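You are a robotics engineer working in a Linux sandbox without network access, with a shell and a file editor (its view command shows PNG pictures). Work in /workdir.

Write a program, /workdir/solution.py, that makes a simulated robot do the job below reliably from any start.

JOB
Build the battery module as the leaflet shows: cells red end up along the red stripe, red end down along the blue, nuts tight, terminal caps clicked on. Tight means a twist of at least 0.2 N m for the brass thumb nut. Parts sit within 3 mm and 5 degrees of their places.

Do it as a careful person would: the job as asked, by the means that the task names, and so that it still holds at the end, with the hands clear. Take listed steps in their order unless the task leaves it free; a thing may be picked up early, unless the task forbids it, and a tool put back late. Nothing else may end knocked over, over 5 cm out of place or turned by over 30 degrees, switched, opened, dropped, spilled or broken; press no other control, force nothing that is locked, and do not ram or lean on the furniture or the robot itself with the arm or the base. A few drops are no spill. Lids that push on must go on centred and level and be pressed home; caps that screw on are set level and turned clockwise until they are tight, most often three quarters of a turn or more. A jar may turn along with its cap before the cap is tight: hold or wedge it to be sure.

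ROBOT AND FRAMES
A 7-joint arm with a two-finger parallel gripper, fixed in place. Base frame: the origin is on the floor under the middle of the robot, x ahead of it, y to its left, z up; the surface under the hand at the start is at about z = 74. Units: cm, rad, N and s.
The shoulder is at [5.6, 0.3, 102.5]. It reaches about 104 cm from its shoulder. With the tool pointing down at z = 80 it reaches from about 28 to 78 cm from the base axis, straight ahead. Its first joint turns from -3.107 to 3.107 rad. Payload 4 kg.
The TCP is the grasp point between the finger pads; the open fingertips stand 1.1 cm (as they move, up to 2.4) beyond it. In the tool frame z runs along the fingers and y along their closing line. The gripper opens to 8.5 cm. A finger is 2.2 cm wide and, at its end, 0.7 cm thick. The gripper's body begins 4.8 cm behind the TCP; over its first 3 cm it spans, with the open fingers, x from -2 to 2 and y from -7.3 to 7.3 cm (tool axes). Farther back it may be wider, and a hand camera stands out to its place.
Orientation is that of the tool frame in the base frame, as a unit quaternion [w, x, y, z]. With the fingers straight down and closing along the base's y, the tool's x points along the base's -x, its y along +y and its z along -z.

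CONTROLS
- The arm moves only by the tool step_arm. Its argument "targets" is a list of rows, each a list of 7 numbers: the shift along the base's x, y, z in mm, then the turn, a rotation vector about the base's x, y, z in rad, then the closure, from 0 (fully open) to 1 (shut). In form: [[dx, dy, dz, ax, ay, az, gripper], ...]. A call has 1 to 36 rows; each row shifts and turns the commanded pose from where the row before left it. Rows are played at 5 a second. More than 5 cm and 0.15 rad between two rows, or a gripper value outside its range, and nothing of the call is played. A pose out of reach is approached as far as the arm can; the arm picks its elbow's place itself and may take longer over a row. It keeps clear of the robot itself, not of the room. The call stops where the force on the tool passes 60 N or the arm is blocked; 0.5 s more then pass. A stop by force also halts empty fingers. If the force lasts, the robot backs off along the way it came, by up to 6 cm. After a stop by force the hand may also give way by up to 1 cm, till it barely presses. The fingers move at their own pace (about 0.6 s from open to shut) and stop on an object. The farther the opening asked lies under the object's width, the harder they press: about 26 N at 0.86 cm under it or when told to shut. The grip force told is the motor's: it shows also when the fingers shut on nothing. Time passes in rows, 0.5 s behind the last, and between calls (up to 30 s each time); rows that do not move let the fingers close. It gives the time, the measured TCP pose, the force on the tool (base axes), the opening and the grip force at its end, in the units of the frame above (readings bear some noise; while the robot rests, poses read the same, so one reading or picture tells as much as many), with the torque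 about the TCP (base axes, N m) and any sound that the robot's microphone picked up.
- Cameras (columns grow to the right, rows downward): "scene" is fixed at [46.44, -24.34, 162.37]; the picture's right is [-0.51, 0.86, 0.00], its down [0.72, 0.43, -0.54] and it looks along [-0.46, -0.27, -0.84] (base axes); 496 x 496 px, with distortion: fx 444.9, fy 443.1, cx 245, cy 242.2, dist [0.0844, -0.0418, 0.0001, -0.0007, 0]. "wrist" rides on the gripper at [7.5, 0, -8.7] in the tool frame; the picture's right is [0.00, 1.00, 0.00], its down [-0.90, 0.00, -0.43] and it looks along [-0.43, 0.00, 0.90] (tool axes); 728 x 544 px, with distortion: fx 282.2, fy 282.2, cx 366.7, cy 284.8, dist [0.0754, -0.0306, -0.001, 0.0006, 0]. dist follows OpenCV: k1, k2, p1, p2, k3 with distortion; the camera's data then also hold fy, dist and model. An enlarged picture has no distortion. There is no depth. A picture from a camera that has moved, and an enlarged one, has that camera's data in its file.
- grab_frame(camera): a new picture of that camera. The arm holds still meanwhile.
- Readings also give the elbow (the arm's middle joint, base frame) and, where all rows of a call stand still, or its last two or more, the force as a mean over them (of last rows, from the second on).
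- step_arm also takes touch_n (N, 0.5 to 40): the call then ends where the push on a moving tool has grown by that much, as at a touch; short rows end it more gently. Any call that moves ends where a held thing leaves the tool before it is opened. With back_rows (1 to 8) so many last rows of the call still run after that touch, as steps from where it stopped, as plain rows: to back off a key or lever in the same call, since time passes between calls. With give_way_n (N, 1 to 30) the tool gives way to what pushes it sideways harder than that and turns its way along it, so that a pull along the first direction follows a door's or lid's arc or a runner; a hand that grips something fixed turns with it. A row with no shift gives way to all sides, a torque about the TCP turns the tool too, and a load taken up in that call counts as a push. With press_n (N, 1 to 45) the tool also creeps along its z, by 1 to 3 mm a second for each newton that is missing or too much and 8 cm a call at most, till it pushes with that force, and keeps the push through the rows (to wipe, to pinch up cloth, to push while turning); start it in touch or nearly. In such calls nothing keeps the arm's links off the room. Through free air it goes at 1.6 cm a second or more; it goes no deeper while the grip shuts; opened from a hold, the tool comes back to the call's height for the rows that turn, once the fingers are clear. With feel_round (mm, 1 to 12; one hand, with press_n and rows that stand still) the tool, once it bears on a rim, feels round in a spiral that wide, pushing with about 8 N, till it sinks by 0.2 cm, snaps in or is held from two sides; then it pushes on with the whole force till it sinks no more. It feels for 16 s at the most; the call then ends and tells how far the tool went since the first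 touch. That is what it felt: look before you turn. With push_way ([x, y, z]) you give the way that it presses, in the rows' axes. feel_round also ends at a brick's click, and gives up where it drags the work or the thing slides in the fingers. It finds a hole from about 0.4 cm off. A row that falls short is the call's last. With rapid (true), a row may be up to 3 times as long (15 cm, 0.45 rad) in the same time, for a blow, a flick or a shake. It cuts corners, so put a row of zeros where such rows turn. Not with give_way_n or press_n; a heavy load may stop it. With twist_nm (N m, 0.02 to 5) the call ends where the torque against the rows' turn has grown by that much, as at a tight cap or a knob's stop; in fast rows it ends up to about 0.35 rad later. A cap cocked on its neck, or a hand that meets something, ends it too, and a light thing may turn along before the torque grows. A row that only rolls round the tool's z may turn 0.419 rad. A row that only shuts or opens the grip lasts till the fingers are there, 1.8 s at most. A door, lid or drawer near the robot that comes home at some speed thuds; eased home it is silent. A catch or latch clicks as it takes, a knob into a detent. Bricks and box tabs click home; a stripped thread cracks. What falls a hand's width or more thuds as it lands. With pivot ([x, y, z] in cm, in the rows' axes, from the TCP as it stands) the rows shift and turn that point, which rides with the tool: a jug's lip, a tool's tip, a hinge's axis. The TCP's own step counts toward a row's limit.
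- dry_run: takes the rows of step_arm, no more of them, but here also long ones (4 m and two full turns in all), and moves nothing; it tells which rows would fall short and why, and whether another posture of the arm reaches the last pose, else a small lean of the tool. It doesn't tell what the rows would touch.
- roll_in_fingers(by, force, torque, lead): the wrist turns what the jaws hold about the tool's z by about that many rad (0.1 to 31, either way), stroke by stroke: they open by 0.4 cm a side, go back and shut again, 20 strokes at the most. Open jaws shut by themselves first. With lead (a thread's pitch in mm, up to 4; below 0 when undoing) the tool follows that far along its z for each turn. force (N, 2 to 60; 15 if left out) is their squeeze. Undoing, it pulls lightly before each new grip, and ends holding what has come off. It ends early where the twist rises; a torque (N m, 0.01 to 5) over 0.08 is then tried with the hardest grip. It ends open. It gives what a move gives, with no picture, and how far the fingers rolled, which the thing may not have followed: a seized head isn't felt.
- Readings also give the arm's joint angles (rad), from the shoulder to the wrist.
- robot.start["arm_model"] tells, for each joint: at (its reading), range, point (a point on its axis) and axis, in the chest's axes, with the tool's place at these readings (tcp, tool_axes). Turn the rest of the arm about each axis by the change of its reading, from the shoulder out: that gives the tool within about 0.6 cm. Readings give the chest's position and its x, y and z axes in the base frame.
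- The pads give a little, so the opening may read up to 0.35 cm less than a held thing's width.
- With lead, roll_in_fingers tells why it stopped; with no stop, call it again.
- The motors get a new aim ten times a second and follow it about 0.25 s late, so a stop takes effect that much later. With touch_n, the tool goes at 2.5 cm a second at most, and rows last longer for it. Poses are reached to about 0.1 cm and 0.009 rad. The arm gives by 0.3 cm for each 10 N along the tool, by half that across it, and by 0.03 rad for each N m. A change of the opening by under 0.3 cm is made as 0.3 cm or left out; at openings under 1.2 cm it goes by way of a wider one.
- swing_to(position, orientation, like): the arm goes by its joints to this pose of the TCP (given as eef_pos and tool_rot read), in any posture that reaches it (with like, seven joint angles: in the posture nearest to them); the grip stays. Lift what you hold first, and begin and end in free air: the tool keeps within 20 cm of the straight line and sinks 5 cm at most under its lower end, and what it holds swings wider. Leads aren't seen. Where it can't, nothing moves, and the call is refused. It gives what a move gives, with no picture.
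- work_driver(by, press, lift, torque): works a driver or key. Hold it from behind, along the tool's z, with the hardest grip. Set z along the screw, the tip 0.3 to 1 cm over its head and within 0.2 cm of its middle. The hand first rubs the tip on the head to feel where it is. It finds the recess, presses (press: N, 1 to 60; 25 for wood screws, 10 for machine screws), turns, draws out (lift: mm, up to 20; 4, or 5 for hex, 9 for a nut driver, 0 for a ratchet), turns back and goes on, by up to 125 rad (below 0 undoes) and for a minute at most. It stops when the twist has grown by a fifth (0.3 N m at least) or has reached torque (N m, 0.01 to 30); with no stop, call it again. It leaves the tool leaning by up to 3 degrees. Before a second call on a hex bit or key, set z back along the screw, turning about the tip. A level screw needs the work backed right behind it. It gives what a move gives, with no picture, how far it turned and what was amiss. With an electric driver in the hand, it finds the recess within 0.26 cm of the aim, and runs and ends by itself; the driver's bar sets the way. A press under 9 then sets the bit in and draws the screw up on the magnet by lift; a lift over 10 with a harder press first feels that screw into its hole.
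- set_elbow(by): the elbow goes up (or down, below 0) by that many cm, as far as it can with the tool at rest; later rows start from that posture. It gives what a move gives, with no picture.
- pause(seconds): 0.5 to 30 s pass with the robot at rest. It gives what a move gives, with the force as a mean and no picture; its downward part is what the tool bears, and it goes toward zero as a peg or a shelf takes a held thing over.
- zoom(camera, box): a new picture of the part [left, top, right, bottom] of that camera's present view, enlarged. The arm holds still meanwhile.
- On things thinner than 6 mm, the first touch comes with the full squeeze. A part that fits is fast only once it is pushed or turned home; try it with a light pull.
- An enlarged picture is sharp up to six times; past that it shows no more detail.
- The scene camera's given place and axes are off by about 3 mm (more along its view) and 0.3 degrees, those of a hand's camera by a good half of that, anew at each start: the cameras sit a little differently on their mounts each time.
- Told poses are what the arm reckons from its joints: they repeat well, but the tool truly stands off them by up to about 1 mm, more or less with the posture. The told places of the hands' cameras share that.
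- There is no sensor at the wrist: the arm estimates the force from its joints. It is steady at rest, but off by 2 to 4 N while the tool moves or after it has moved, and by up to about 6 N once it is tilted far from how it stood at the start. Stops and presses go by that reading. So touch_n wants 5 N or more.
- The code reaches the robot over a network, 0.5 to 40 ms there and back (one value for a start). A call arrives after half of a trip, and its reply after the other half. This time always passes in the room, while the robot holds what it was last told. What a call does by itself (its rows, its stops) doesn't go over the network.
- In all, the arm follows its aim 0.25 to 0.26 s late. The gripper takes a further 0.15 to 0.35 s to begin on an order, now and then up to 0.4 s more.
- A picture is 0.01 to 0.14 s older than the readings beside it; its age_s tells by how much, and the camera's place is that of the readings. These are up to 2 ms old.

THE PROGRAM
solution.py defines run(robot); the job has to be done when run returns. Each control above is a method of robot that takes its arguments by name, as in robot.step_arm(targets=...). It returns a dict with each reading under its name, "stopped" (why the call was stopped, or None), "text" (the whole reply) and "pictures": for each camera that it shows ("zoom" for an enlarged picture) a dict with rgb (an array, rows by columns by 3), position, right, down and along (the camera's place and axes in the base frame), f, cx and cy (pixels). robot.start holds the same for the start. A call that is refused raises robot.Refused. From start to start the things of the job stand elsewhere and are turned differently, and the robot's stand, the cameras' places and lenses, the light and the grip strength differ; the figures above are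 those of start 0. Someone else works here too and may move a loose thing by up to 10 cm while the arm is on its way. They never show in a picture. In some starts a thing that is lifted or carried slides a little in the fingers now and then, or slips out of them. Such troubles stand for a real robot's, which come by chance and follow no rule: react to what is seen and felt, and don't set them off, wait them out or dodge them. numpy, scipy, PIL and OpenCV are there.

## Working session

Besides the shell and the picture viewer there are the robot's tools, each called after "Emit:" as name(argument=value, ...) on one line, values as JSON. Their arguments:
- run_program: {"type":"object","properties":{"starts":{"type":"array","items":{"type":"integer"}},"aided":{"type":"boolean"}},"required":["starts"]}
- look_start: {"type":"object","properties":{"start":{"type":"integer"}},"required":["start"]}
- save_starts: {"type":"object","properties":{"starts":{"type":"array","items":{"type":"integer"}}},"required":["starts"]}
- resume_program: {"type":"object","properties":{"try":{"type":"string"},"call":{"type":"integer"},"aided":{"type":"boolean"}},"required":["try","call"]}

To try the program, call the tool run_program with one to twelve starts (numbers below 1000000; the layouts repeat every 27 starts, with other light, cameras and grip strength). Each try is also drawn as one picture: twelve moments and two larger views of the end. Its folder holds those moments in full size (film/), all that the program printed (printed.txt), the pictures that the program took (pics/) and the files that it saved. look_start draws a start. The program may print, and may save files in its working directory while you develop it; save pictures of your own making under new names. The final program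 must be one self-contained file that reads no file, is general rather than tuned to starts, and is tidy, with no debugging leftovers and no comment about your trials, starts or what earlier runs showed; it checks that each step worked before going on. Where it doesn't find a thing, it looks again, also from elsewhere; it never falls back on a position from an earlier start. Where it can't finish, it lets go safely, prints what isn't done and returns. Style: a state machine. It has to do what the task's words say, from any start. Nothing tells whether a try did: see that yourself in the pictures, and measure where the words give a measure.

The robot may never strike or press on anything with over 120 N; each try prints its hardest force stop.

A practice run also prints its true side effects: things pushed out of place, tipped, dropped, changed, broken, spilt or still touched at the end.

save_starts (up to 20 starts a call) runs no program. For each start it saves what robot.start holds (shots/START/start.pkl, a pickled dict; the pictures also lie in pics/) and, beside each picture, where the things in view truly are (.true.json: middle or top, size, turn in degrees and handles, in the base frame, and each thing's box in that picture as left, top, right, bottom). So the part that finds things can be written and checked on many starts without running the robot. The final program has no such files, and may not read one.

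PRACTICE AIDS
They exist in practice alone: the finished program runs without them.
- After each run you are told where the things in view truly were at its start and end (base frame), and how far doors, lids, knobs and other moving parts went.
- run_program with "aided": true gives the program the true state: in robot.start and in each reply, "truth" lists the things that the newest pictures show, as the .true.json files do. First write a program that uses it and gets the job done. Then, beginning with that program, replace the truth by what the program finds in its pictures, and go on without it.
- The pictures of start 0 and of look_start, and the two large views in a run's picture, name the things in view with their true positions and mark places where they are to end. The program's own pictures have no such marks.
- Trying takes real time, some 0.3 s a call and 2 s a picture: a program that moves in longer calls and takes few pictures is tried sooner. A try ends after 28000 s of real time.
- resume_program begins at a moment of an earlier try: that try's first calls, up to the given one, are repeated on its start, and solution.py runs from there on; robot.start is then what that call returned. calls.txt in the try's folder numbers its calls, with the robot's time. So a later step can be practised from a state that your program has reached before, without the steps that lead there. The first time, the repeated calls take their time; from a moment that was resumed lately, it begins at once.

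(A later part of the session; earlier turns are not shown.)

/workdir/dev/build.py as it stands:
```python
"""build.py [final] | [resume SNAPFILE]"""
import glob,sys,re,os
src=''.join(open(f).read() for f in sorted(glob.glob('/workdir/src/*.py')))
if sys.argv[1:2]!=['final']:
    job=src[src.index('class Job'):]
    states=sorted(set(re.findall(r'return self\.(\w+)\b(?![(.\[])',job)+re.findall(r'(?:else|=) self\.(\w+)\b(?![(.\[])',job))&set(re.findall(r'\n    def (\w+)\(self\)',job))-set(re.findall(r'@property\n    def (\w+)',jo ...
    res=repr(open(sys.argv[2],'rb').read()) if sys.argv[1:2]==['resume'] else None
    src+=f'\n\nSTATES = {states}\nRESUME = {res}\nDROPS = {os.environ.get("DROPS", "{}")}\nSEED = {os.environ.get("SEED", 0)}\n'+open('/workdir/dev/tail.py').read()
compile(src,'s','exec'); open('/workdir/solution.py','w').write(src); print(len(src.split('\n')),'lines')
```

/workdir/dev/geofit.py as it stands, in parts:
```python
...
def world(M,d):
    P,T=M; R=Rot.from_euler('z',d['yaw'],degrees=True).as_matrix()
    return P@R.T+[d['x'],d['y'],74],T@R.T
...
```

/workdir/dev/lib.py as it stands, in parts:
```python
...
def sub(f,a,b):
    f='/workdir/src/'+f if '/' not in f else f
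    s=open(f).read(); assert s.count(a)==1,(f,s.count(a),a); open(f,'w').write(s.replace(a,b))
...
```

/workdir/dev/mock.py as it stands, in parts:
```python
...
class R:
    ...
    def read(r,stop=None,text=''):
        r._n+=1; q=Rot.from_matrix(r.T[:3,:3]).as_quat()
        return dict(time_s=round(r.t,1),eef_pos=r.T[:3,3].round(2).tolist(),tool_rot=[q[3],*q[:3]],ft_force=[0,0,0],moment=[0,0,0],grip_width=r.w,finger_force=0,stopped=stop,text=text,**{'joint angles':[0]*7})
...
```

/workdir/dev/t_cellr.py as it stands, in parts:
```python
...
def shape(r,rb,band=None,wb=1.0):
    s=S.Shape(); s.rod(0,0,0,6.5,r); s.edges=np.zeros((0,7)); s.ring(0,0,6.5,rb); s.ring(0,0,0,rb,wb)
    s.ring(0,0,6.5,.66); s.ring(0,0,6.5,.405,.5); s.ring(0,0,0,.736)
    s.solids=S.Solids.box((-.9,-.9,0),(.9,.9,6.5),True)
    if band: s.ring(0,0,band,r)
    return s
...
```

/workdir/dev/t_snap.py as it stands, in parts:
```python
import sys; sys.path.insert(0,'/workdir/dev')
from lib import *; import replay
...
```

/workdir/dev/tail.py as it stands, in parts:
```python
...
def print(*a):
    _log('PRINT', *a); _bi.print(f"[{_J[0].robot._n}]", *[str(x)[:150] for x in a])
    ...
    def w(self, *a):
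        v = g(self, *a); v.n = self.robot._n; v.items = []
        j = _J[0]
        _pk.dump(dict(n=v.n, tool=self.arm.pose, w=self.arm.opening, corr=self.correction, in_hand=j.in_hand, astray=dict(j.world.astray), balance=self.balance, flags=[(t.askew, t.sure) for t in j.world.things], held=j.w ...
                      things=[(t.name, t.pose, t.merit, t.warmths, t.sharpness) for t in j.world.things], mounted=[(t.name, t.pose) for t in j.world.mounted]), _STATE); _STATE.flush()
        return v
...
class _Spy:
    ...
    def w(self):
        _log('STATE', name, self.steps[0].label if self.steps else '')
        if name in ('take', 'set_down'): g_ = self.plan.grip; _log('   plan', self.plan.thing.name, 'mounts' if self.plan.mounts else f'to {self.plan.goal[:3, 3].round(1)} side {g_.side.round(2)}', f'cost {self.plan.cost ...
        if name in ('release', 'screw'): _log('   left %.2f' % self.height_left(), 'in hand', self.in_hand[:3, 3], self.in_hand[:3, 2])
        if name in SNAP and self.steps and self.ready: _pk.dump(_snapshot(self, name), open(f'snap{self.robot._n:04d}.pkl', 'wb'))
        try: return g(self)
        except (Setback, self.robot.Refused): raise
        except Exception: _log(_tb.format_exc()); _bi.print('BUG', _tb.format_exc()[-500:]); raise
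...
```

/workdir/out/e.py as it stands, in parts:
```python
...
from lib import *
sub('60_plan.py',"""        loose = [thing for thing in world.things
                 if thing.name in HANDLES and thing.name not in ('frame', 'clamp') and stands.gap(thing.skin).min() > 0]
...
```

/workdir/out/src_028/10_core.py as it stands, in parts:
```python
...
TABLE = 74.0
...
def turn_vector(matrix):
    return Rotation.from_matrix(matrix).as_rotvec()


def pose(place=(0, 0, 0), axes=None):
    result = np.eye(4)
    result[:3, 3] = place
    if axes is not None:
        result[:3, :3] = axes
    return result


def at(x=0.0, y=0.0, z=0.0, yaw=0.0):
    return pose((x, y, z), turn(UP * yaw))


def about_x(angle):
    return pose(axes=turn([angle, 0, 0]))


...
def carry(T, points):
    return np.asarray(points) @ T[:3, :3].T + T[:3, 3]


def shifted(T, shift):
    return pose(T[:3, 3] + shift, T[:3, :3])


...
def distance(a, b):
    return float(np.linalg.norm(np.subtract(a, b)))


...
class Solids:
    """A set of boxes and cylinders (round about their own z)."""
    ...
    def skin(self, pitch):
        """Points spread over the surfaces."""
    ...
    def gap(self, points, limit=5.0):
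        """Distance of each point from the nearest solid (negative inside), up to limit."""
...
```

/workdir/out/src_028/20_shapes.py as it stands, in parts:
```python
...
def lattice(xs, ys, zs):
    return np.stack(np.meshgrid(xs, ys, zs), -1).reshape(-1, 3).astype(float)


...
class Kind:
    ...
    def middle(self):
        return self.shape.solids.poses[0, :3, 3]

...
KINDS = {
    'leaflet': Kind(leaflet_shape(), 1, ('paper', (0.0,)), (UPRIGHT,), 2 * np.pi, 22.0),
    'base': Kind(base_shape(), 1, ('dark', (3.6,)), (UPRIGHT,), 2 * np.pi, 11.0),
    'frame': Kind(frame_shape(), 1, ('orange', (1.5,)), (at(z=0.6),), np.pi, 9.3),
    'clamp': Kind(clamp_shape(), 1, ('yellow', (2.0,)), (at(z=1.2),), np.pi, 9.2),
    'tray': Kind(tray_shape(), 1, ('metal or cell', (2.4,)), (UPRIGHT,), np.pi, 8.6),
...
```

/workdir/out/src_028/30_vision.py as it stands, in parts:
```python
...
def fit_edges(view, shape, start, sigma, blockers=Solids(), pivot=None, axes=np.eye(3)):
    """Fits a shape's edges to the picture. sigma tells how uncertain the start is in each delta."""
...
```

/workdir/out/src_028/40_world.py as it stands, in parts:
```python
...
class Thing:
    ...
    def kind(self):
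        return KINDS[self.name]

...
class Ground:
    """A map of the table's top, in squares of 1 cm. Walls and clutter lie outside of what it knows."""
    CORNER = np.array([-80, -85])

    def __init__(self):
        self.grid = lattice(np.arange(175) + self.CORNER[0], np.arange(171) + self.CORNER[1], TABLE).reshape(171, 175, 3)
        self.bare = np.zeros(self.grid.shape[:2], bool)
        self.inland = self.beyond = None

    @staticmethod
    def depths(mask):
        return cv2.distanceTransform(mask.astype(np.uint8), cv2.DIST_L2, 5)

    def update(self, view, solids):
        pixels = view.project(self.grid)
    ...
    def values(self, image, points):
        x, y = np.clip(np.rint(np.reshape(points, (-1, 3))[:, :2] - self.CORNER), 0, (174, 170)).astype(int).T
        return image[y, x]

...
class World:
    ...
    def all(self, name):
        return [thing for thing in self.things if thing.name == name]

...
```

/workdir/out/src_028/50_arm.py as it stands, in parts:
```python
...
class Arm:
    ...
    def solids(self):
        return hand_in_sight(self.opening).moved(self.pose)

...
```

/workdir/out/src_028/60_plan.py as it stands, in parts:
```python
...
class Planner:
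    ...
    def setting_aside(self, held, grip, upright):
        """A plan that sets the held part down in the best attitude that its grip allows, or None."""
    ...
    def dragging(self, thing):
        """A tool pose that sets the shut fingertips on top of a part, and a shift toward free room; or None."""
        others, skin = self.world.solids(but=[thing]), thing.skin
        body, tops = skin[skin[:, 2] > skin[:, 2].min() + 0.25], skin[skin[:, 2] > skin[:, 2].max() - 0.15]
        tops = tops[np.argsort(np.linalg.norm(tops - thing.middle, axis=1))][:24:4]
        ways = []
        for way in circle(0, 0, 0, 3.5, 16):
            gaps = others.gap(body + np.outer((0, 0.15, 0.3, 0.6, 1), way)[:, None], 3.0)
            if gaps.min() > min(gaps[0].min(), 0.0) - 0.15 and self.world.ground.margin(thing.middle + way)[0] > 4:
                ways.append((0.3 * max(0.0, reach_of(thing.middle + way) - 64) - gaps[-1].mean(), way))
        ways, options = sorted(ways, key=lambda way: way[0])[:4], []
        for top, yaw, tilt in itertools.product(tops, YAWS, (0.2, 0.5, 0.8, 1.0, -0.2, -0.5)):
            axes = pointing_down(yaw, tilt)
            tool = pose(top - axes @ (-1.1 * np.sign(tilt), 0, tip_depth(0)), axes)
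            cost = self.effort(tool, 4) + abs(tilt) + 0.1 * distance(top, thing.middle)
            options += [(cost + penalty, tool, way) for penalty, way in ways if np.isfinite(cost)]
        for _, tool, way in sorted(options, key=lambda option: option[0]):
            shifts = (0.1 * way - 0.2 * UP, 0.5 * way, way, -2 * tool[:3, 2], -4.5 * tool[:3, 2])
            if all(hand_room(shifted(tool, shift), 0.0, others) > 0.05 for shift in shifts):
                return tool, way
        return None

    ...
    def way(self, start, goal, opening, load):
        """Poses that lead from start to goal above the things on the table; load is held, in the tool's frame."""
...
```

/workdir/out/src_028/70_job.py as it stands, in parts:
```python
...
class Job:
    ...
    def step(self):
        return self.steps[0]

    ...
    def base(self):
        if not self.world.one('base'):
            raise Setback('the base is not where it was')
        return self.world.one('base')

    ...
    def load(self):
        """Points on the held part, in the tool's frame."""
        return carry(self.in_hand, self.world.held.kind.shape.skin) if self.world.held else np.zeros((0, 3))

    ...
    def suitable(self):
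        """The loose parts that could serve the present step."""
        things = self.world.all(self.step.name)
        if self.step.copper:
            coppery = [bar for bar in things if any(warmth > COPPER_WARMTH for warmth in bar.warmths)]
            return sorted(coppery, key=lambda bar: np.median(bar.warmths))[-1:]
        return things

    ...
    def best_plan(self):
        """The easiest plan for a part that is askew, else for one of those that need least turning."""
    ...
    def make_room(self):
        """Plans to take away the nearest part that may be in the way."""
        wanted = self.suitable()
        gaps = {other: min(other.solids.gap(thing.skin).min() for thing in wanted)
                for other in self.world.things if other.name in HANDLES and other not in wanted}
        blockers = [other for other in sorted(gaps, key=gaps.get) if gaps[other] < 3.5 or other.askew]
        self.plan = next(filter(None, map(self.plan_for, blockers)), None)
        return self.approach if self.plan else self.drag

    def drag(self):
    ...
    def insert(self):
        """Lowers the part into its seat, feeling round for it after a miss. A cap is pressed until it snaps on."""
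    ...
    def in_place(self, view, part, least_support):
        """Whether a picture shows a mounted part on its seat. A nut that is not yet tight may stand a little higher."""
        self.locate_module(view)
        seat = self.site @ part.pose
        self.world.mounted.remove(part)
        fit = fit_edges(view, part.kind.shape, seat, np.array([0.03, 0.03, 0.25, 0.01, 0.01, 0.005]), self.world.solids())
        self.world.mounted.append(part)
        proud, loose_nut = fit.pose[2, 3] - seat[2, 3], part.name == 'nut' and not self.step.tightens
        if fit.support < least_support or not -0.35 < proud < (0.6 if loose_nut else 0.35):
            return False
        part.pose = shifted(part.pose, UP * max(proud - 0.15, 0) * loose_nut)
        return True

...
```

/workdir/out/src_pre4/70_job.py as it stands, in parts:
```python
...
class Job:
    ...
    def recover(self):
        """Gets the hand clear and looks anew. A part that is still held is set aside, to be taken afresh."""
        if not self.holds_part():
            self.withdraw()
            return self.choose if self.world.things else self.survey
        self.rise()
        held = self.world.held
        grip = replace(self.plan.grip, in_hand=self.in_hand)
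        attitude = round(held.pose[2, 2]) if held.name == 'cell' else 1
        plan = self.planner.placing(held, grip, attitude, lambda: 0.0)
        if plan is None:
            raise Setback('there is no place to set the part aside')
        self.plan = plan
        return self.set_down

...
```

View /workdir/out/m.png

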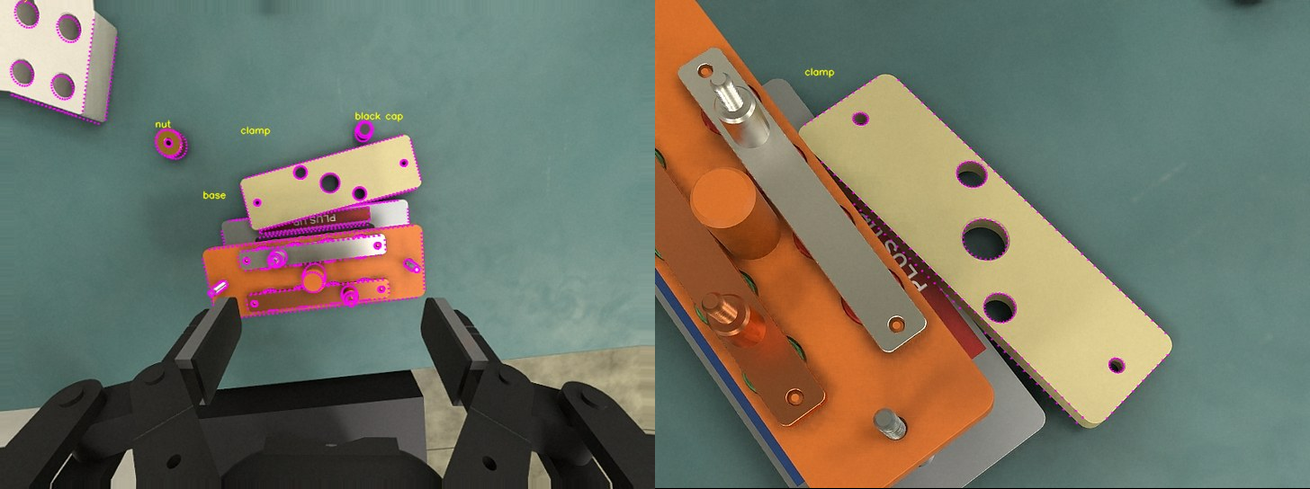

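```bash
cd /workdir && cat > /tmp/e3.py <<'EOF'
import sys; sys.path.insert(0,'/workdir/dev')
from lib import *
sub('70_job.py','''        """Plans to take away the nearest part that may be in the way."""
''','''        """Plans to take away the nearest part that may be in the way. Else the wanted one counts as askew."""
''')
sub('70_job.py','''        return self.approach if self.plan else self.drag
''','''        if self.plan or any(thing.askew for thing in wanted):
            return self.approach if self.plan else self.drag
        min(wanted, key=self.turning).askew = True
        return self.choose_grip
''')
EOF
python /tmp/e3.py; cat dev/t_snap.py | head -20; cat > dev/t_ledge.py <<'EOF'
import sys; sys.path.insert(0,'/workdir/dev')
from lib import *; import replay
from multiprocessing import Pool
S=load()
def snap(run,label):
    for f in sorted(glob.glob(f'/workdir/runs/{run}/snap*.pkl')):
        if pickle.load(open(f,'rb'))['left'][0]==label: return f
def one(a):
    run,name,label,seed=a; rng=np.random.default_rng(seed)
    j=replay.job(S,snap(run,label)); w=j.world; t=j.suitable()[0]; b=w.one('base')
    half={'clamp':2.7,'frame':3.0}[name]
    for _ in range(200):
        side=rng.choice([-1,1]); yaw=rng.normal(0,.15); lean=rng.choice([.2,.2,.25,.35,.7,1.0]); y=rng.uniform(3.2,4.9)
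        T=b.pose@S.at(yaw=0 if side>0 else np.pi)@S.at(rng.normal(0,2),y+half*np.cos(lean),0,yaw)@S.about_x(-lean)
        sk=S.carry(T,t.kind.shape.skin); T=S.shifted(T,S.UP*(74-sk[:,2].min())); sk=S.carry(T,t.kind.shape.skin)
        g=w.solids(but=[t]).gap(sk).min()
        if -.08<g<.12: break
    else: return a,'nopose'
    t.pose,t.askew=T,True; t0=time.time()
    p=j.best_plan(); d=j.planner.dragging(t)
    return a,f'lean {lean} y {y:.1f} yaw {yaw:.2f}','plan' if p else '-','drag' if d else '-',round(time.time()-t0,1)
jobs=[(r,n,l,s) for s,r in enumerate(['033_start319','033_start397','033_start386','033_start360','033_start329','033_start394']*3) for n,l in (('clamp','clamp plate'),('frame','upper frame'))]
for r in Pool(2).map(one,jobs,1): print(*r)
EOF
python dev/t_ledge.py
```

```text
import sys; sys.path.insert(0,'/workdir/dev')
from lib import *; import replay
np.set_printoptions(precision=2,suppress=True,linewidth=200)
S=load()
def show(p,t0):
    if p is None: print('  NO PLAN %.1fs'%(time.time()-t0)); return
    g=p.grip; print('  plan',p.thing.name,p.thing.middle,'mounts' if p.mounts else f'to {p.goal[:3,3]} side {g.side}',f'cost {p.cost:.2f} w {g.width} open {g.opening:.1f} z',g.tool[:3,2],'way',g.way,'c',g.centre,'%.1fs'%(time.time()-t0))
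if __name__=='__main__':
    j=replay.job(S,'/workdir/runs/013_start12/snap0357.pkl'); w=j.world; n=w.one('nut'); b=w.one('base')
    print(S.carry(S.inverse(b.pose),n.middle))
    for z,flip in (((-.29,.15,.945),0),((0,0,1),0),((-.29,.15,.945),1)):
        R=S.turn(S.shortest_turn(S.UP,z))@(S.about_x(np.pi)[:3,:3] if flip else np.eye(3)); n.pose=S.pose(np.array([62.6,6.46,76.2])-R@(0,0,.94),R); n.askew=True
        print(S.carry(S.inverse(b.pose),n.middle),w.solids(but=[n]).gap(n.skin).min()); t=time.time(); show(j.best_plan(),t)
    j=replay.job(S,'/workdir/runs/013_start34/snap0283.pkl'); w=j.world
    print([(t.name,t.middle,t.pose[:3,2]) for t in w.things if t.name in('cell','nut')])
    t=time.time(); p=j.best_plan(); show(p,t)
    t=time.time(); j.make_room(); show(j.plan,t)
    j=replay.job(S,sorted(glob.glob('/workdir/runs/017_start34/snap05*.pkl'))[1]); w=j.world; n=w.one('black cap'); b=w.one('base')
    for xy in ((6.2,-3.95),(2,-3.95),(0,4.0),(6.7,-1.5),(6.7,1.6),(8.8,-2)):
      for yaw in (0,.8,1.57,None):
('033_start319', 'clamp', 'clamp plate', 0) lean 0.35 y 3.3 yaw -0.02 - - 5.2
('033_start319', 'frame', 'upper frame', 0) lean 0.35 y 3.3 yaw -0.02 plan drag 3.1
('033_start397', 'clamp', 'clamp plate', 1) lean 1.0 y 3.6 yaw -0.10 - drag 0.8
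('033_start397', 'frame', 'upper frame', 1) lean 0.35 y 3.4 yaw 0.12 plan drag 3.6
('033_start386', 'clamp', 'clamp plate', 2) lean 0.35 y 4.7 yaw 0.13 plan - 8.6
('033_start386', 'frame', 'upper frame', 2) lean 0.25 y 4.7 yaw -0.14 plan drag 3.4
('033_start360', 'clamp', 'clamp plate', 3) lean 0.25 y 4.7 yaw 0.00 - - 6.6
('033_start360', 'frame', 'upper frame', 3) lean 0.7 y 4.4 yaw 0.04 plan drag 3.5
('033_start329', 'clamp', 'clamp plate', 4) lean 0.25 y 4.9 yaw 0.08 plan drag 1.5
('033_start329', 'frame', 'upper frame', 4) lean 1.0 y 3.7 yaw 0.15 plan drag 3.4
('033_start394', 'clamp', 'clamp plate', 5) lean 0.7 y 4.1 yaw -0.20 - drag 0.7
('033_start394', 'frame', 'upper frame', 5) lean 0.25 y 4.7 yaw 0.24 plan drag 3.4
('033_start319', 'clamp', 'clamp plate', 6) lean 0.35 y 3.9 yaw 0.06 plan drag 3.6
('033_start319', 'frame', 'upper frame', 6) lean 0.7 y 4.4 yaw 0.20 plan drag 3.5
('033_start397', 'clamp', 'clamp plate', 7) lean 0.35 y 4.5 yaw 0.16 - drag 2.4
('033_start397', 'frame', 'upper frame', 7) lean 0.25 y 4.4 yaw -0.09 plan drag 3.7
('033_start386', 'clamp', 'clamp plate', 8) lean 0.35 y 4.2 yaw 0.23 plan drag 2.3
('033_start386', 'frame', 'upper frame', 8) lean 0.25 y 4.7 yaw -0.13 plan drag 3.7
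('033_start360', 'clamp', 'clamp plate', 9) lean 0.35 y 4.2 yaw -0.11 - drag 4.2
('033_start360', 'frame', 'upper frame', 9) lean 1.0 y 4.4 yaw -0.06 plan drag 3.2
('033_start329', 'clamp', 'clamp plate', 10) lean 0.25 y 4.8 yaw 0.06 - drag 2.2
('033_start329', 'frame', 'upper frame', 10) lean 0.2 y 4.9 yaw -0.02 plan drag 3.6
('033_start394', 'clamp', 'clamp plate', 11) lean 0.35 y 3.4 yaw -0.02 - - 6.1
('033_start394', 'frame', 'upper frame', 11) lean 0.25 y 4.2 yaw 0.09 plan drag 3.4
('033_start319', 'clamp', 'clamp plate', 12) lean 1.0 y 3.6 yaw 0.10 - drag 1.4
('033_start319', 'frame', 'upper frame', 12) lean 0.35 y 3.7 yaw -0.13 plan drag 3.0
('033_start397', 'clamp', 'clamp plate', 13) lean 0.35 y 4.5 yaw -0.12 - drag 2.6
('033_start397', 'frame', 'upper frame', 13) lean 0.25 y 4.6 yaw -0.14 plan drag 3.4
('033_start386', 'clamp', 'clamp plate', 14) lean 0.7 y 4.4 yaw -0.15 - drag 0.3
('033_start386', 'frame', 'upper frame', 14) lean 0.25 y 4.5 yaw -0.13 plan drag 3.5
('033_start360', 'clamp', 'clamp plate', 15) lean 0.35 y 4.4 yaw -0.08 - drag 3.3
('033_start360', 'frame', 'upper frame', 15) lean 0.7 y 3.8 yaw 0.10 plan drag 3.5
('033_start329', 'clamp', 'clamp plate', 16) lean 1.0 y 4.8 yaw -0.05 - drag 0.3
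('033_start329', 'frame', 'upper frame', 16) lean 1.0 y 4.2 yaw 0.15 plan drag 3.5
('033_start394', 'clamp', 'clamp plate', 17) lean 0.35 y 4.0 yaw -0.13 - - 5.6
('033_start394', 'frame', 'upper frame', 17) lean 0.7 y 3.3 yaw -0.09 plan - 3.6
```

```bash
cd /workdir && cat > /tmp/e4.py <<'EOF'
import sys; sys.path.insert(0,'/workdir/dev')
from lib import *
sub('60_plan.py','''        tops = tops[np.argsort(np.linalg.norm(tops - thing.middle, axis=1))][:24:4]
''','''        central = skin[np.linalg.norm(skin[:, :2] - thing.middle[:2], axis=1) < 1.5]
        tops = [*tops[np.argsort(np.linalg.norm(tops - thing.middle, axis=1))][:24:4],
                np.append(thing.middle[:2], central[:, 2].max())]
''')
EOF
python /tmp/e4.py; sed -i "s/for n,l in (('clamp','clamp plate'),('frame','upper frame'))/for n,l in (('clamp','clamp plate'),)/; s/\]\*3)/]*5)/" dev/t_ledge.py; python dev/t_ledge.py | cut -c35-; python - <<'EOF'
import sys; sys.path.insert(0,'/workdir/dev')
from lib import *
S=load()
from scipy.spatial.transform import Rotation as R
for n in S.HANDLES:
    k=S.KINDS[n]; m=min((np.linalg.norm(((k.shape.skin-k.middle)@r.as_matrix())[:,:2],axis=1)<1.5).sum() for r in R.random(300)); print(n,len(k.shape.skin),m)
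EOF
```

```text
late', 0) lean 0.35 y 3.3 yaw -0.02 - drag 1.7
late', 1) lean 1.0 y 3.6 yaw -0.10 - drag 0.4
late', 2) lean 0.35 y 4.7 yaw 0.13 plan drag 1.2
late', 3) lean 0.25 y 4.7 yaw 0.00 - drag 1.7
late', 4) lean 0.25 y 4.9 yaw 0.08 plan drag 1.4
late', 5) lean 0.7 y 4.1 yaw -0.20 - drag 0.4
late', 6) lean 0.35 y 3.9 yaw 0.06 plan drag 2.2
late', 7) lean 0.35 y 4.5 yaw 0.16 - drag 1.1
late', 8) lean 0.35 y 4.2 yaw 0.23 plan drag 1.3
late', 9) lean 0.35 y 4.2 yaw -0.11 - drag 1.2
late', 10) lean 0.25 y 4.8 yaw 0.06 - drag 2.3
late', 11) lean 0.35 y 3.4 yaw -0.02 - drag 0.3
late', 12) lean 1.0 y 3.6 yaw 0.10 - drag 0.3
late', 13) lean 0.35 y 4.5 yaw -0.12 - drag 1.5
late', 14) lean 0.7 y 4.4 yaw -0.15 - drag 0.4
late', 15) lean 0.35 y 4.4 yaw -0.08 - drag 1.2
late', 16) lean 1.0 y 4.8 yaw -0.05 - drag 0.3
late', 17) lean 0.35 y 4.0 yaw -0.13 - drag 0.3
late', 18) lean 0.35 y 3.9 yaw 0.10 plan drag 1.0
late', 19) lean 0.35 y 4.1 yaw 0.06 - drag 1.3
late', 20) lean 0.35 y 4.6 yaw 0.23 plan drag 1.2
late', 21) lean 0.25 y 4.5 yaw 0.07 - drag 1.7
late', 22) lean 1.0 y 4.6 yaw 0.13 - drag 0.3
late', 23) lean 1.0 y 4.5 yaw -0.20 - drag 0.3
late', 24) lean 0.35 y 4.7 yaw -0.20 plan drag 1.2
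late', 25) lean 0.35 y 3.7 yaw -0.08 - drag 1.7
late', 26) lean 0.35 y 4.1 yaw 0.13 plan drag 1.2
late', 27) lean 0.35 y 3.2 yaw -0.03 - drag 1.6
late', 28) lean 0.7 y 3.5 yaw 0.02 - drag 0.5
late', 29) lean 0.25 y 4.7 yaw 0.09 - drag 0.3
cooler 584 110
cell 152 50
frame 830 97
bar 224 40
clamp 762 42
nut 168 168
red cap 74 74
black cap 74 74
```

```bash
cd /workdir && awk 'length>120{print FILENAME":"FNR": "length": "$0}' src/*.py; python - <<'EOF'
import re,glob,ast
src=''.join(open(f).read() for f in sorted(glob.glob('/workdir/src/*.py')))
t=ast.parse(src); names=set()
for n in ast.walk(t):
    if isinstance(n,(ast.FunctionDef,ast.ClassDef)): names.add(n.name)
    if isinstance(n,ast.Name) and isinstance(n.ctx,ast.Store): names.add(n.id)
    if isinstance(n,ast.Attribute) and isinstance(n.ctx,ast.Store): names.add(n.attr)
    if isinstance(n,ast.arg): names.add(n.arg)
    if isinstance(n,ast.alias): names.add(n.asname or n.name)
print([n for n in names if len(re.findall(r'\b'+n+r'\b',src))<2])
# unused locals / args per function
for f in ast.walk(t):
    if isinstance(f,ast.FunctionDef):
        st={n.id for n in ast.walk(f) if isinstance(n,ast.Name) and isinstance(n.ctx,ast.Store)}|{a.arg for a in f.args.args}
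        ld={n.id for n in ast.walk(f) if isinstance(n,ast.Name) and isinstance(n.ctx,ast.Load)}
        u=st-ld-{'_','self'}
        if u: print(f.name,u)
EOF
cat src/10_core.py
```

```text
src/40_world.py:99: 121:         self.grid = lattice(np.arange(175) + self.CORNER[0], np.arange(171) + self.CORNER[1], TABLE).reshape(171, 175, 3)
src/40_world.py:371: 121:                 near = [other for other in new if other.name == thing.name and distance(other.middle, thing.middle) < 14]
src/50_arm.py:130: 126:             rows = [[*map(float, 10 * (b[:3, 3] - a[:3, 3])), *map(float, turn_vector(b[:3, :3] @ a[:3, :3].T)), self.closure]
src/60_plan.py:440: 125:                 track = Solids(np.array(way) @ base.kind.shape.solids.poses[0], [(9.8, 5.0, 0.6)] * len(way), [0] * len(way))
src/70_job.py:441: 121:         thing = min(self.world.all(planned.name), key=lambda thing: distance(thing.middle, planned.middle), default=None)
src/70_job.py:658: 122:         fit = fit_edges(view, part.kind.shape, seat, np.array([0.03, 0.03, 0.25, 0.01, 0.01, 0.005]), self.world.solids())
src/70_job.py:710: 123:         plan = self.planner.setting_aside(self.world.held, replace(self.plan.grip, in_hand=self.in_hand), self.step.red_up)
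['__missing__', '__add__', '__iter__']
"""Builds the battery module of the leaflet with one arm and its cameras.

Lengths are in cm, angles in rad, forces in N. A pose is a 4x4 matrix.

Parts are found by their colours and measured by fitting their edges. Each one is
taken with a grip that suits both its present and its final place, measured again
in the fingers, lowered by touch and checked in a picture.
"""
import functools
import itertools
import re
from dataclasses import dataclass, field, replace

import cv2
import numpy as np
from scipy.optimize import least_squares
from scipy.spatial import ConvexHull
from scipy.spatial.transform import Rotation

UP = np.array([0.0, 0.0, 1.0])
TABLE = 74.0


# ---------------------------------------------------------------- poses and solids

def turn(vector):
    return Rotation.from_rotvec(vector).as_matrix()


def turn_vector(matrix):
    return Rotation.from_matrix(matrix).as_rotvec()


def pose(place=(0, 0, 0), axes=None):
    result = np.eye(4)
    result[:3, 3] = place
    if axes is not None:
        result[:3, :3] = axes
    return result


def at(x=0.0, y=0.0, z=0.0, yaw=0.0):
    return pose((x, y, z), turn(UP * yaw))


def about_x(angle):
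    return pose(axes=turn([angle, 0, 0]))


def about_y(angle):
    return pose(axes=turn([0, angle, 0]))


def inverse(T):
    return pose(-T[:3, :3].T @ T[:3, 3], T[:3, :3].T)


def carry(T, points):
    return np.asarray(points) @ T[:3, :3].T + T[:3, 3]


def shifted(T, shift):
    return pose(T[:3, 3] + shift, T[:3, :3])


def yaw_of(T):
    return np.arctan2(T[1, 0], T[0, 0])


def wrap(angle):
    return (angle + np.pi) % (2 * np.pi) - np.pi


def unit(vectors):
    vectors = np.asarray(vectors, float)
    return vectors / np.maximum(np.linalg.norm(vectors, axis=-1, keepdims=True), 1e-9)


def distance(a, b):
    return float(np.linalg.norm(np.subtract(a, b)))


def angle_between(a, b):
    return float(np.arccos(np.clip(unit(a) @ unit(b), -1, 1)))


def lean_between(A, B):
    """Angle by which two poses are turned against each other."""
    return float(np.linalg.norm(turn_vector(B[:3, :3] @ A[:3, :3].T)))


def blend(A, B, share):
    """The pose at this share of the way from A to B."""
    spin = turn_vector(B[:3, :3] @ A[:3, :3].T)
    return pose(A[:3, 3] + share * (B[:3, 3] - A[:3, 3]), turn(share * spin) @ A[:3, :3])


def shortest_turn(a, b):
    """Rotation vector that takes direction a to direction b."""
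    return unit(np.cross(a, b)) * angle_between(a, b)


def ramp(values, zero, one):
    return np.clip((values - zero) / (one - zero), 0, 1)


class Solids:
    """A set of boxes and cylinders (round about their own z)."""

    def __init__(self, poses=(), halves=(), rounds=()):
        self.poses = np.reshape(poses, (-1, 4, 4)).astype(float)
        self.halves = np.reshape(halves, (-1, 3)).astype(float)
        self.rounds = np.array(rounds, bool)

    def __add__(self, other):
        return Solids(np.concatenate([self.poses, other.poses]),
                      np.concatenate([self.halves, other.halves]),
                      np.concatenate([self.rounds, other.rounds]))

    def __iter__(self):
        return zip(self.poses, self.halves, self.rounds)

    @staticmethod
    def box(low, high, is_round=False):
        return Solids(pose(np.add(low, high) / 2), np.abs(np.subtract(high, low)) / 2, [is_round])

    def moved(self, T):
        return Solids(T @ self.poses, self.halves, self.rounds)

    def hulls(self, grow=0.0):
        """Corner points of each solid."""
        angles = np.arange(12) * np.pi / 6
        disc = [(np.cos(a), np.sin(a), z) for a in angles for z in (-1, 1)]
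        cube = list(itertools.product((-1, 1), repeat=3))
        return [carry(T, np.array(disc if is_round else cube) * (half + grow)) for T, half, is_round in self]

    def skin(self, pitch):
        """Points spread over the surfaces."""
        points = []
        for T, half, is_round in self:
            axes = [np.linspace(-1, 1, int(np.ceil(2 * h / pitch)) + 1) for h in half]
            grid = np.stack(np.meshgrid(*axes), -1).reshape(-1, 3)
            grid = grid[np.abs(grid).max(1) > 0.999]
            if is_round:
                grid[:, :2] /= np.maximum(1, np.linalg.norm(grid[:, :2], axis=1, keepdims=True))
            points.append(carry(T, grid * half))
        return np.concatenate(points)

    def gap(self, points, limit=5.0):
        """Distance of each point from the nearest solid (negative inside), up to limit."""
        flat = np.reshape(points, (-1, 3))
        low, high = flat.min(0) - limit, flat.max(0) + limit
        gaps = np.full(len(flat), limit)
        for T, half, is_round in self:
            extent = np.abs(T[:3, :3]) @ half
            if np.any(T[:3, 3] + extent < low) or np.any(T[:3, 3] - extent > high):
                continue
            local = np.abs((flat - T[:3, 3]) @ T[:3, :3])
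            if is_round:
                out = np.c_[np.hypot(local[:, 0], local[:, 1]) - half[0], local[:, 2] - half[2]]
            else:
                out = local - half
            gaps = np.minimum(gaps, np.linalg.norm(np.maximum(out, 0), axis=1) + np.minimum(out.max(1), 0))
        return gaps.reshape(np.shape(points)[:-1])

    def crossed(self, starts, ends, grow=-0.03):
        """Which of the segments pass through a solid."""
        starts, ends = np.broadcast_arrays(starts, ends)
        hit = np.zeros(len(starts), bool)
        for T, half, is_round in self:
            half = np.maximum(half + grow, 0.01)
            origin = (starts - T[:3, 3]) @ T[:3, :3]
            way = (ends - starts) @ T[:3, :3]
            way[np.abs(way) < 1e-9] = 1e-9
            near, far = (-half * np.sign(way) - origin) / way, (half * np.sign(way) - origin) / way
            enter, leave = np.maximum(near.max(1), 0), np.minimum(far.min(1), 1)
            if is_round:
                speed = (way[:, :2] ** 2).sum(1)
                closest = -(origin[:, :2] * way[:, :2]).sum(1) / speed
                along = np.clip(closest, enter, np.maximum(enter, leave))
                inside = ((origin[:, :2] + along[:, None] * way[:, :2]) ** 2).sum(1) < half[0] ** 2
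                hit |= (enter < leave) & inside
            else:
                hit |= enter < leave
        return hit


# ---------------------------------------------------------------- the hand's body

FULL_OPENING = 8.52
CAMERA = (7.5, 0.0, -8.7)


def tip_depth(opening):
    """How far the fingertips stand beyond the TCP."""
    return 2.45 - 0.0237 * (opening - 1) ** 2


def finger_solids(opening):
    tip, inner = tip_depth(opening), opening / 2
    solids = Solids()
    for side in (1, -1):
        solids += Solids.box((-1.1, side * inner, tip - 0.7), (1.1, side * (inner + 0.7), tip))
        solids += Solids.box((-1.1, side * inner, tip - 4.2), (1.1, side * (inner + 1.35), tip - 0.7))
    return solids


def knuckle_solids(opening):
    tip, inner = tip_depth(opening), opening / 2
    solids = Solids.box((-2.0, -min(inner + 5.6, 7.3), -8.0), (2.0, min(inner + 5.6, 7.3), -4.8))
    for side in (1, -1):
        solids += Solids.box((-1.9, side * max(inner - 1.0, 0), -4.8),
                             (1.9, side * min(inner + 3.6, 7.3), tip - 4.0))
    return solids


def hand_in_sight(opening):
    """The parts of the hand that the wrist camera sees."""
    tip, inner = tip_depth(opening), opening / 2
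    solids = finger_solids(opening) + palm_solids() + Solids.box((-2.0, -4.0, -9.0), (2.0, 4.0, -5.5))
    for side in (1, -1):
        solids += Solids.box((-1.4, side * (inner + 0.1), -5.5), (1.4, side * min(inner + 3.2, 7.3), tip - 4.7))
        solids += Solids.box((-1.9, side * min(inner + 0.1, 2.6), -9.0), (1.9, side * min(inner + 4.1, 7.6), -4.8))
    return solids


def palm_solids():
    return Solids.box((-3.8, -4.3, -14.0), (3.8, 4.3, -7.8))


def wrist_solids():
    return (Solids.box((3.8, -2.6, -12.5), (10.3, 2.6, -8.0))
            + Solids.box((3.5, -4.7, -18.0), (8.6, 4.7, -13.5))
            + Solids.box((-6.1, -2.6, -12.5), (-3.5, 2.6, -8.0))
            + Solids.box((-4.7, -4.7, -35.0), (4.7, 4.7, -14.0), True))
```

```bash
cd /workdir && cat > /tmp/e5.py <<'EOF'
import sys; sys.path.insert(0,'/workdir/dev')
from lib import *
sub('40_world.py','''    CORNER = np.array([-80, -85])

    def __init__(self):
        self.grid = lattice(np.arange(175) + self.CORNER[0], np.arange(171) + self.CORNER[1], TABLE).reshape(171, 175, 3)
''','''    CORNER, SIZE = np.array([-80, -85]), np.array([175, 171])

    def __init__(self):
        xs, ys = map(np.arange, self.CORNER, self.CORNER + self.SIZE)
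        self.grid = lattice(xs, ys, TABLE).reshape(len(ys), len(xs), 3)
''')
sub('40_world.py','- self.CORNER), 0, (174, 170))','- self.CORNER), 0, self.SIZE - 1)')
sub('40_world.py','''                near = [other for other in new if other.name == thing.name and distance(other.middle, thing.middle) < 14]
''','''                near = [other for other in new
                        if other.name == thing.name and distance(other.middle, thing.middle) < 14]
''')
sub('50_arm.py','''            rows = [[*map(float, 10 * (b[:3, 3] - a[:3, 3])), *map(float, turn_vector(b[:3, :3] @ a[:3, :3].T)), self.closure]
''','''            rows = [np.r_[10 * (b[:3, 3] - a[:3, 3]), turn_vector(b[:3, :3] @ a[:3, :3].T), self.closure].tolist()
''')
sub('60_plan.py','''                track = Solids(np.array(way) @ base.kind.shape.solids.poses[0], [(9.8, 5.0, 0.6)] * len(way), [0] * len(way))
''','''                plates = np.array(way) @ base.kind.shape.solids.poses[0]
                track = Solids(plates, [(9.8, 5.0, 0.6)] * len(way), [False] * len(way))
''')
sub('70_job.py','''        thing = min(self.world.all(planned.name), key=lambda thing: distance(thing.middle, planned.middle), default=None)
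''','''        alike = self.world.all(planned.name)
        thing = min(alike, key=lambda thing: distance(thing.middle, planned.middle), default=None)
''')
sub('70_job.py','''        seat = self.site @ part.pose
        self.world.mounted.remove(part)
        fit = fit_edges(view, part.kind.shape, seat, np.array([0.03, 0.03, 0.25, 0.01, 0.01, 0.005]), self.world.solids())
''','''        seat, sigma = self.site @ part.pose, np.array([0.03, 0.03, 0.25, 0.01, 0.01, 0.005])
        self.world.mounted.remove(part)
        fit = fit_edges(view, part.kind.shape, seat, sigma, self.world.solids())
''')
sub('70_job.py','''        plan = self.planner.setting_aside(self.world.held, replace(self.plan.grip, in_hand=self.in_hand), self.step.red_up)
''','''        grip = replace(self.plan.grip, in_hand=self.in_hand)
        plan = self.planner.setting_aside(self.world.held, grip, self.step.red_up)
''')
EOF
python /tmp/e5.py; awk 'length>120{print FILENAME":"FNR": "length}' src/*.py; cat dev/mock.py | head -30; cat src/20_shapes.py | sed -n 1,363p | grep -n "#" | head -40
```

```text
"""logic-only mock: exact motion, perception patched"""
import sys,os; sys.path.insert(0,'/workdir/dev')
from lib import *
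import subprocess; subprocess.run(['python','/workdir/dev/build.py'],stdout=subprocess.DEVNULL)
os.makedirs('/tmp/mock',exist_ok=True); os.chdir('/tmp/mock'); sys.path.insert(0,'/workdir')
import solution as S
from scipy.spatial.transform import Rotation as Rot
s=sys.argv[1]
L=pickle.load(open(f'/workdir/runs/008_start{s}/log.pkl','rb'))
class R:
    class Refused(Exception): pass
    def __init__(r):
        r.start=pickle.load(open(f'/workdir/shots/{s}/start.pkl','rb')); r._n=0; r.t=0; r.w=8.52
        w,x,y,z=r.start['tool_rot']; r.T=S.pose(r.start['eef_pos'],Rot.from_quat([x,y,z,w]).as_matrix()); r.k=0; r.rows=0
    def read(r,stop=None,text=''):
        r._n+=1; q=Rot.from_matrix(r.T[:3,:3]).as_quat()
        return dict(time_s=round(r.t,1),eef_pos=r.T[:3,3].round(2).tolist(),tool_rot=[q[3],*q[:3]],ft_force=[0,0,0],moment=[0,0,0],grip_width=r.w,finger_force=0,stopped=stop,text=text,**{'joint angles':[0]*7})
    def step_arm(r,targets,**k):
        assert 1<=len(targets)<=36
        for row in targets:
            assert np.linalg.norm(row[:3])<=50 and np.linalg.norm(row[3:6])<=.15 and 0<=row[6]<=1,row
            r.T=S.pose(r.T[:3,3]+np.array(row[:3])/10,S.turn(row[3:6])@r.T[:3,:3]); r.t+=.2
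            if not np.isfinite(S.strain(r.T,73)) and r._n>2: print('  unreachable',r._n,S.arm_coordinates(r.T).round(2))
        j=S._J[0]; w=8.52*(1-targets[-1][6]); r.t+=.5
        g=j.plan.grip.width if j.plan else 6.2
        r.w=round(max(w,g-.1) if abs(w-(g-1))<.01 else w,2)
        return r.read(text='heard: snap' if k.get('touch_n',0)>20 else '')
    def swing_to(r,position,orientation,like):
        w,x,y,z=orientation; r.T=S.pose(position,Rot.from_quat([x,y,z,w]).as_matrix()); return r.read()
    def set_elbow(r,by): return r.read()
3:# ---------------------------------------------------------------- the parts
44:        self.edges = np.zeros((0, 7))        # point, direction, weight
45:        self.walls = []                      # pose, radius and length of each cylinder
46:        self.patches = []                    # colour, points, whether they lie beside the part
314:    seed: tuple             # colour by which it is sought, and the heights at which that shows
315:    rests: tuple            # the poses in which it can stand or lie on the table
316:    span: float             # turn about the vertical after which it looks the same
353:# The colour by which a part is sought when it has gone astray, then the patches that look like it.
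```

```bash
cd /workdir && python dev/mock.py 3 2>&1 | tail -3; DROPS="{'cell':0.05,'cooling':0.12,'upper':0.15,'copper':0.2,'nickel':0.15,'clamp':0.35,'first nut':0.15,'second nut':0.15,'red cap':0.15,'black cap':0.15}" SEED=5 python dev/build.py && rm -rf out/src_034 && cp -r src out/src_034
```

```text
[385] The module is built.
3 calls 385 sim 449 cpu 40
3005 lines
```

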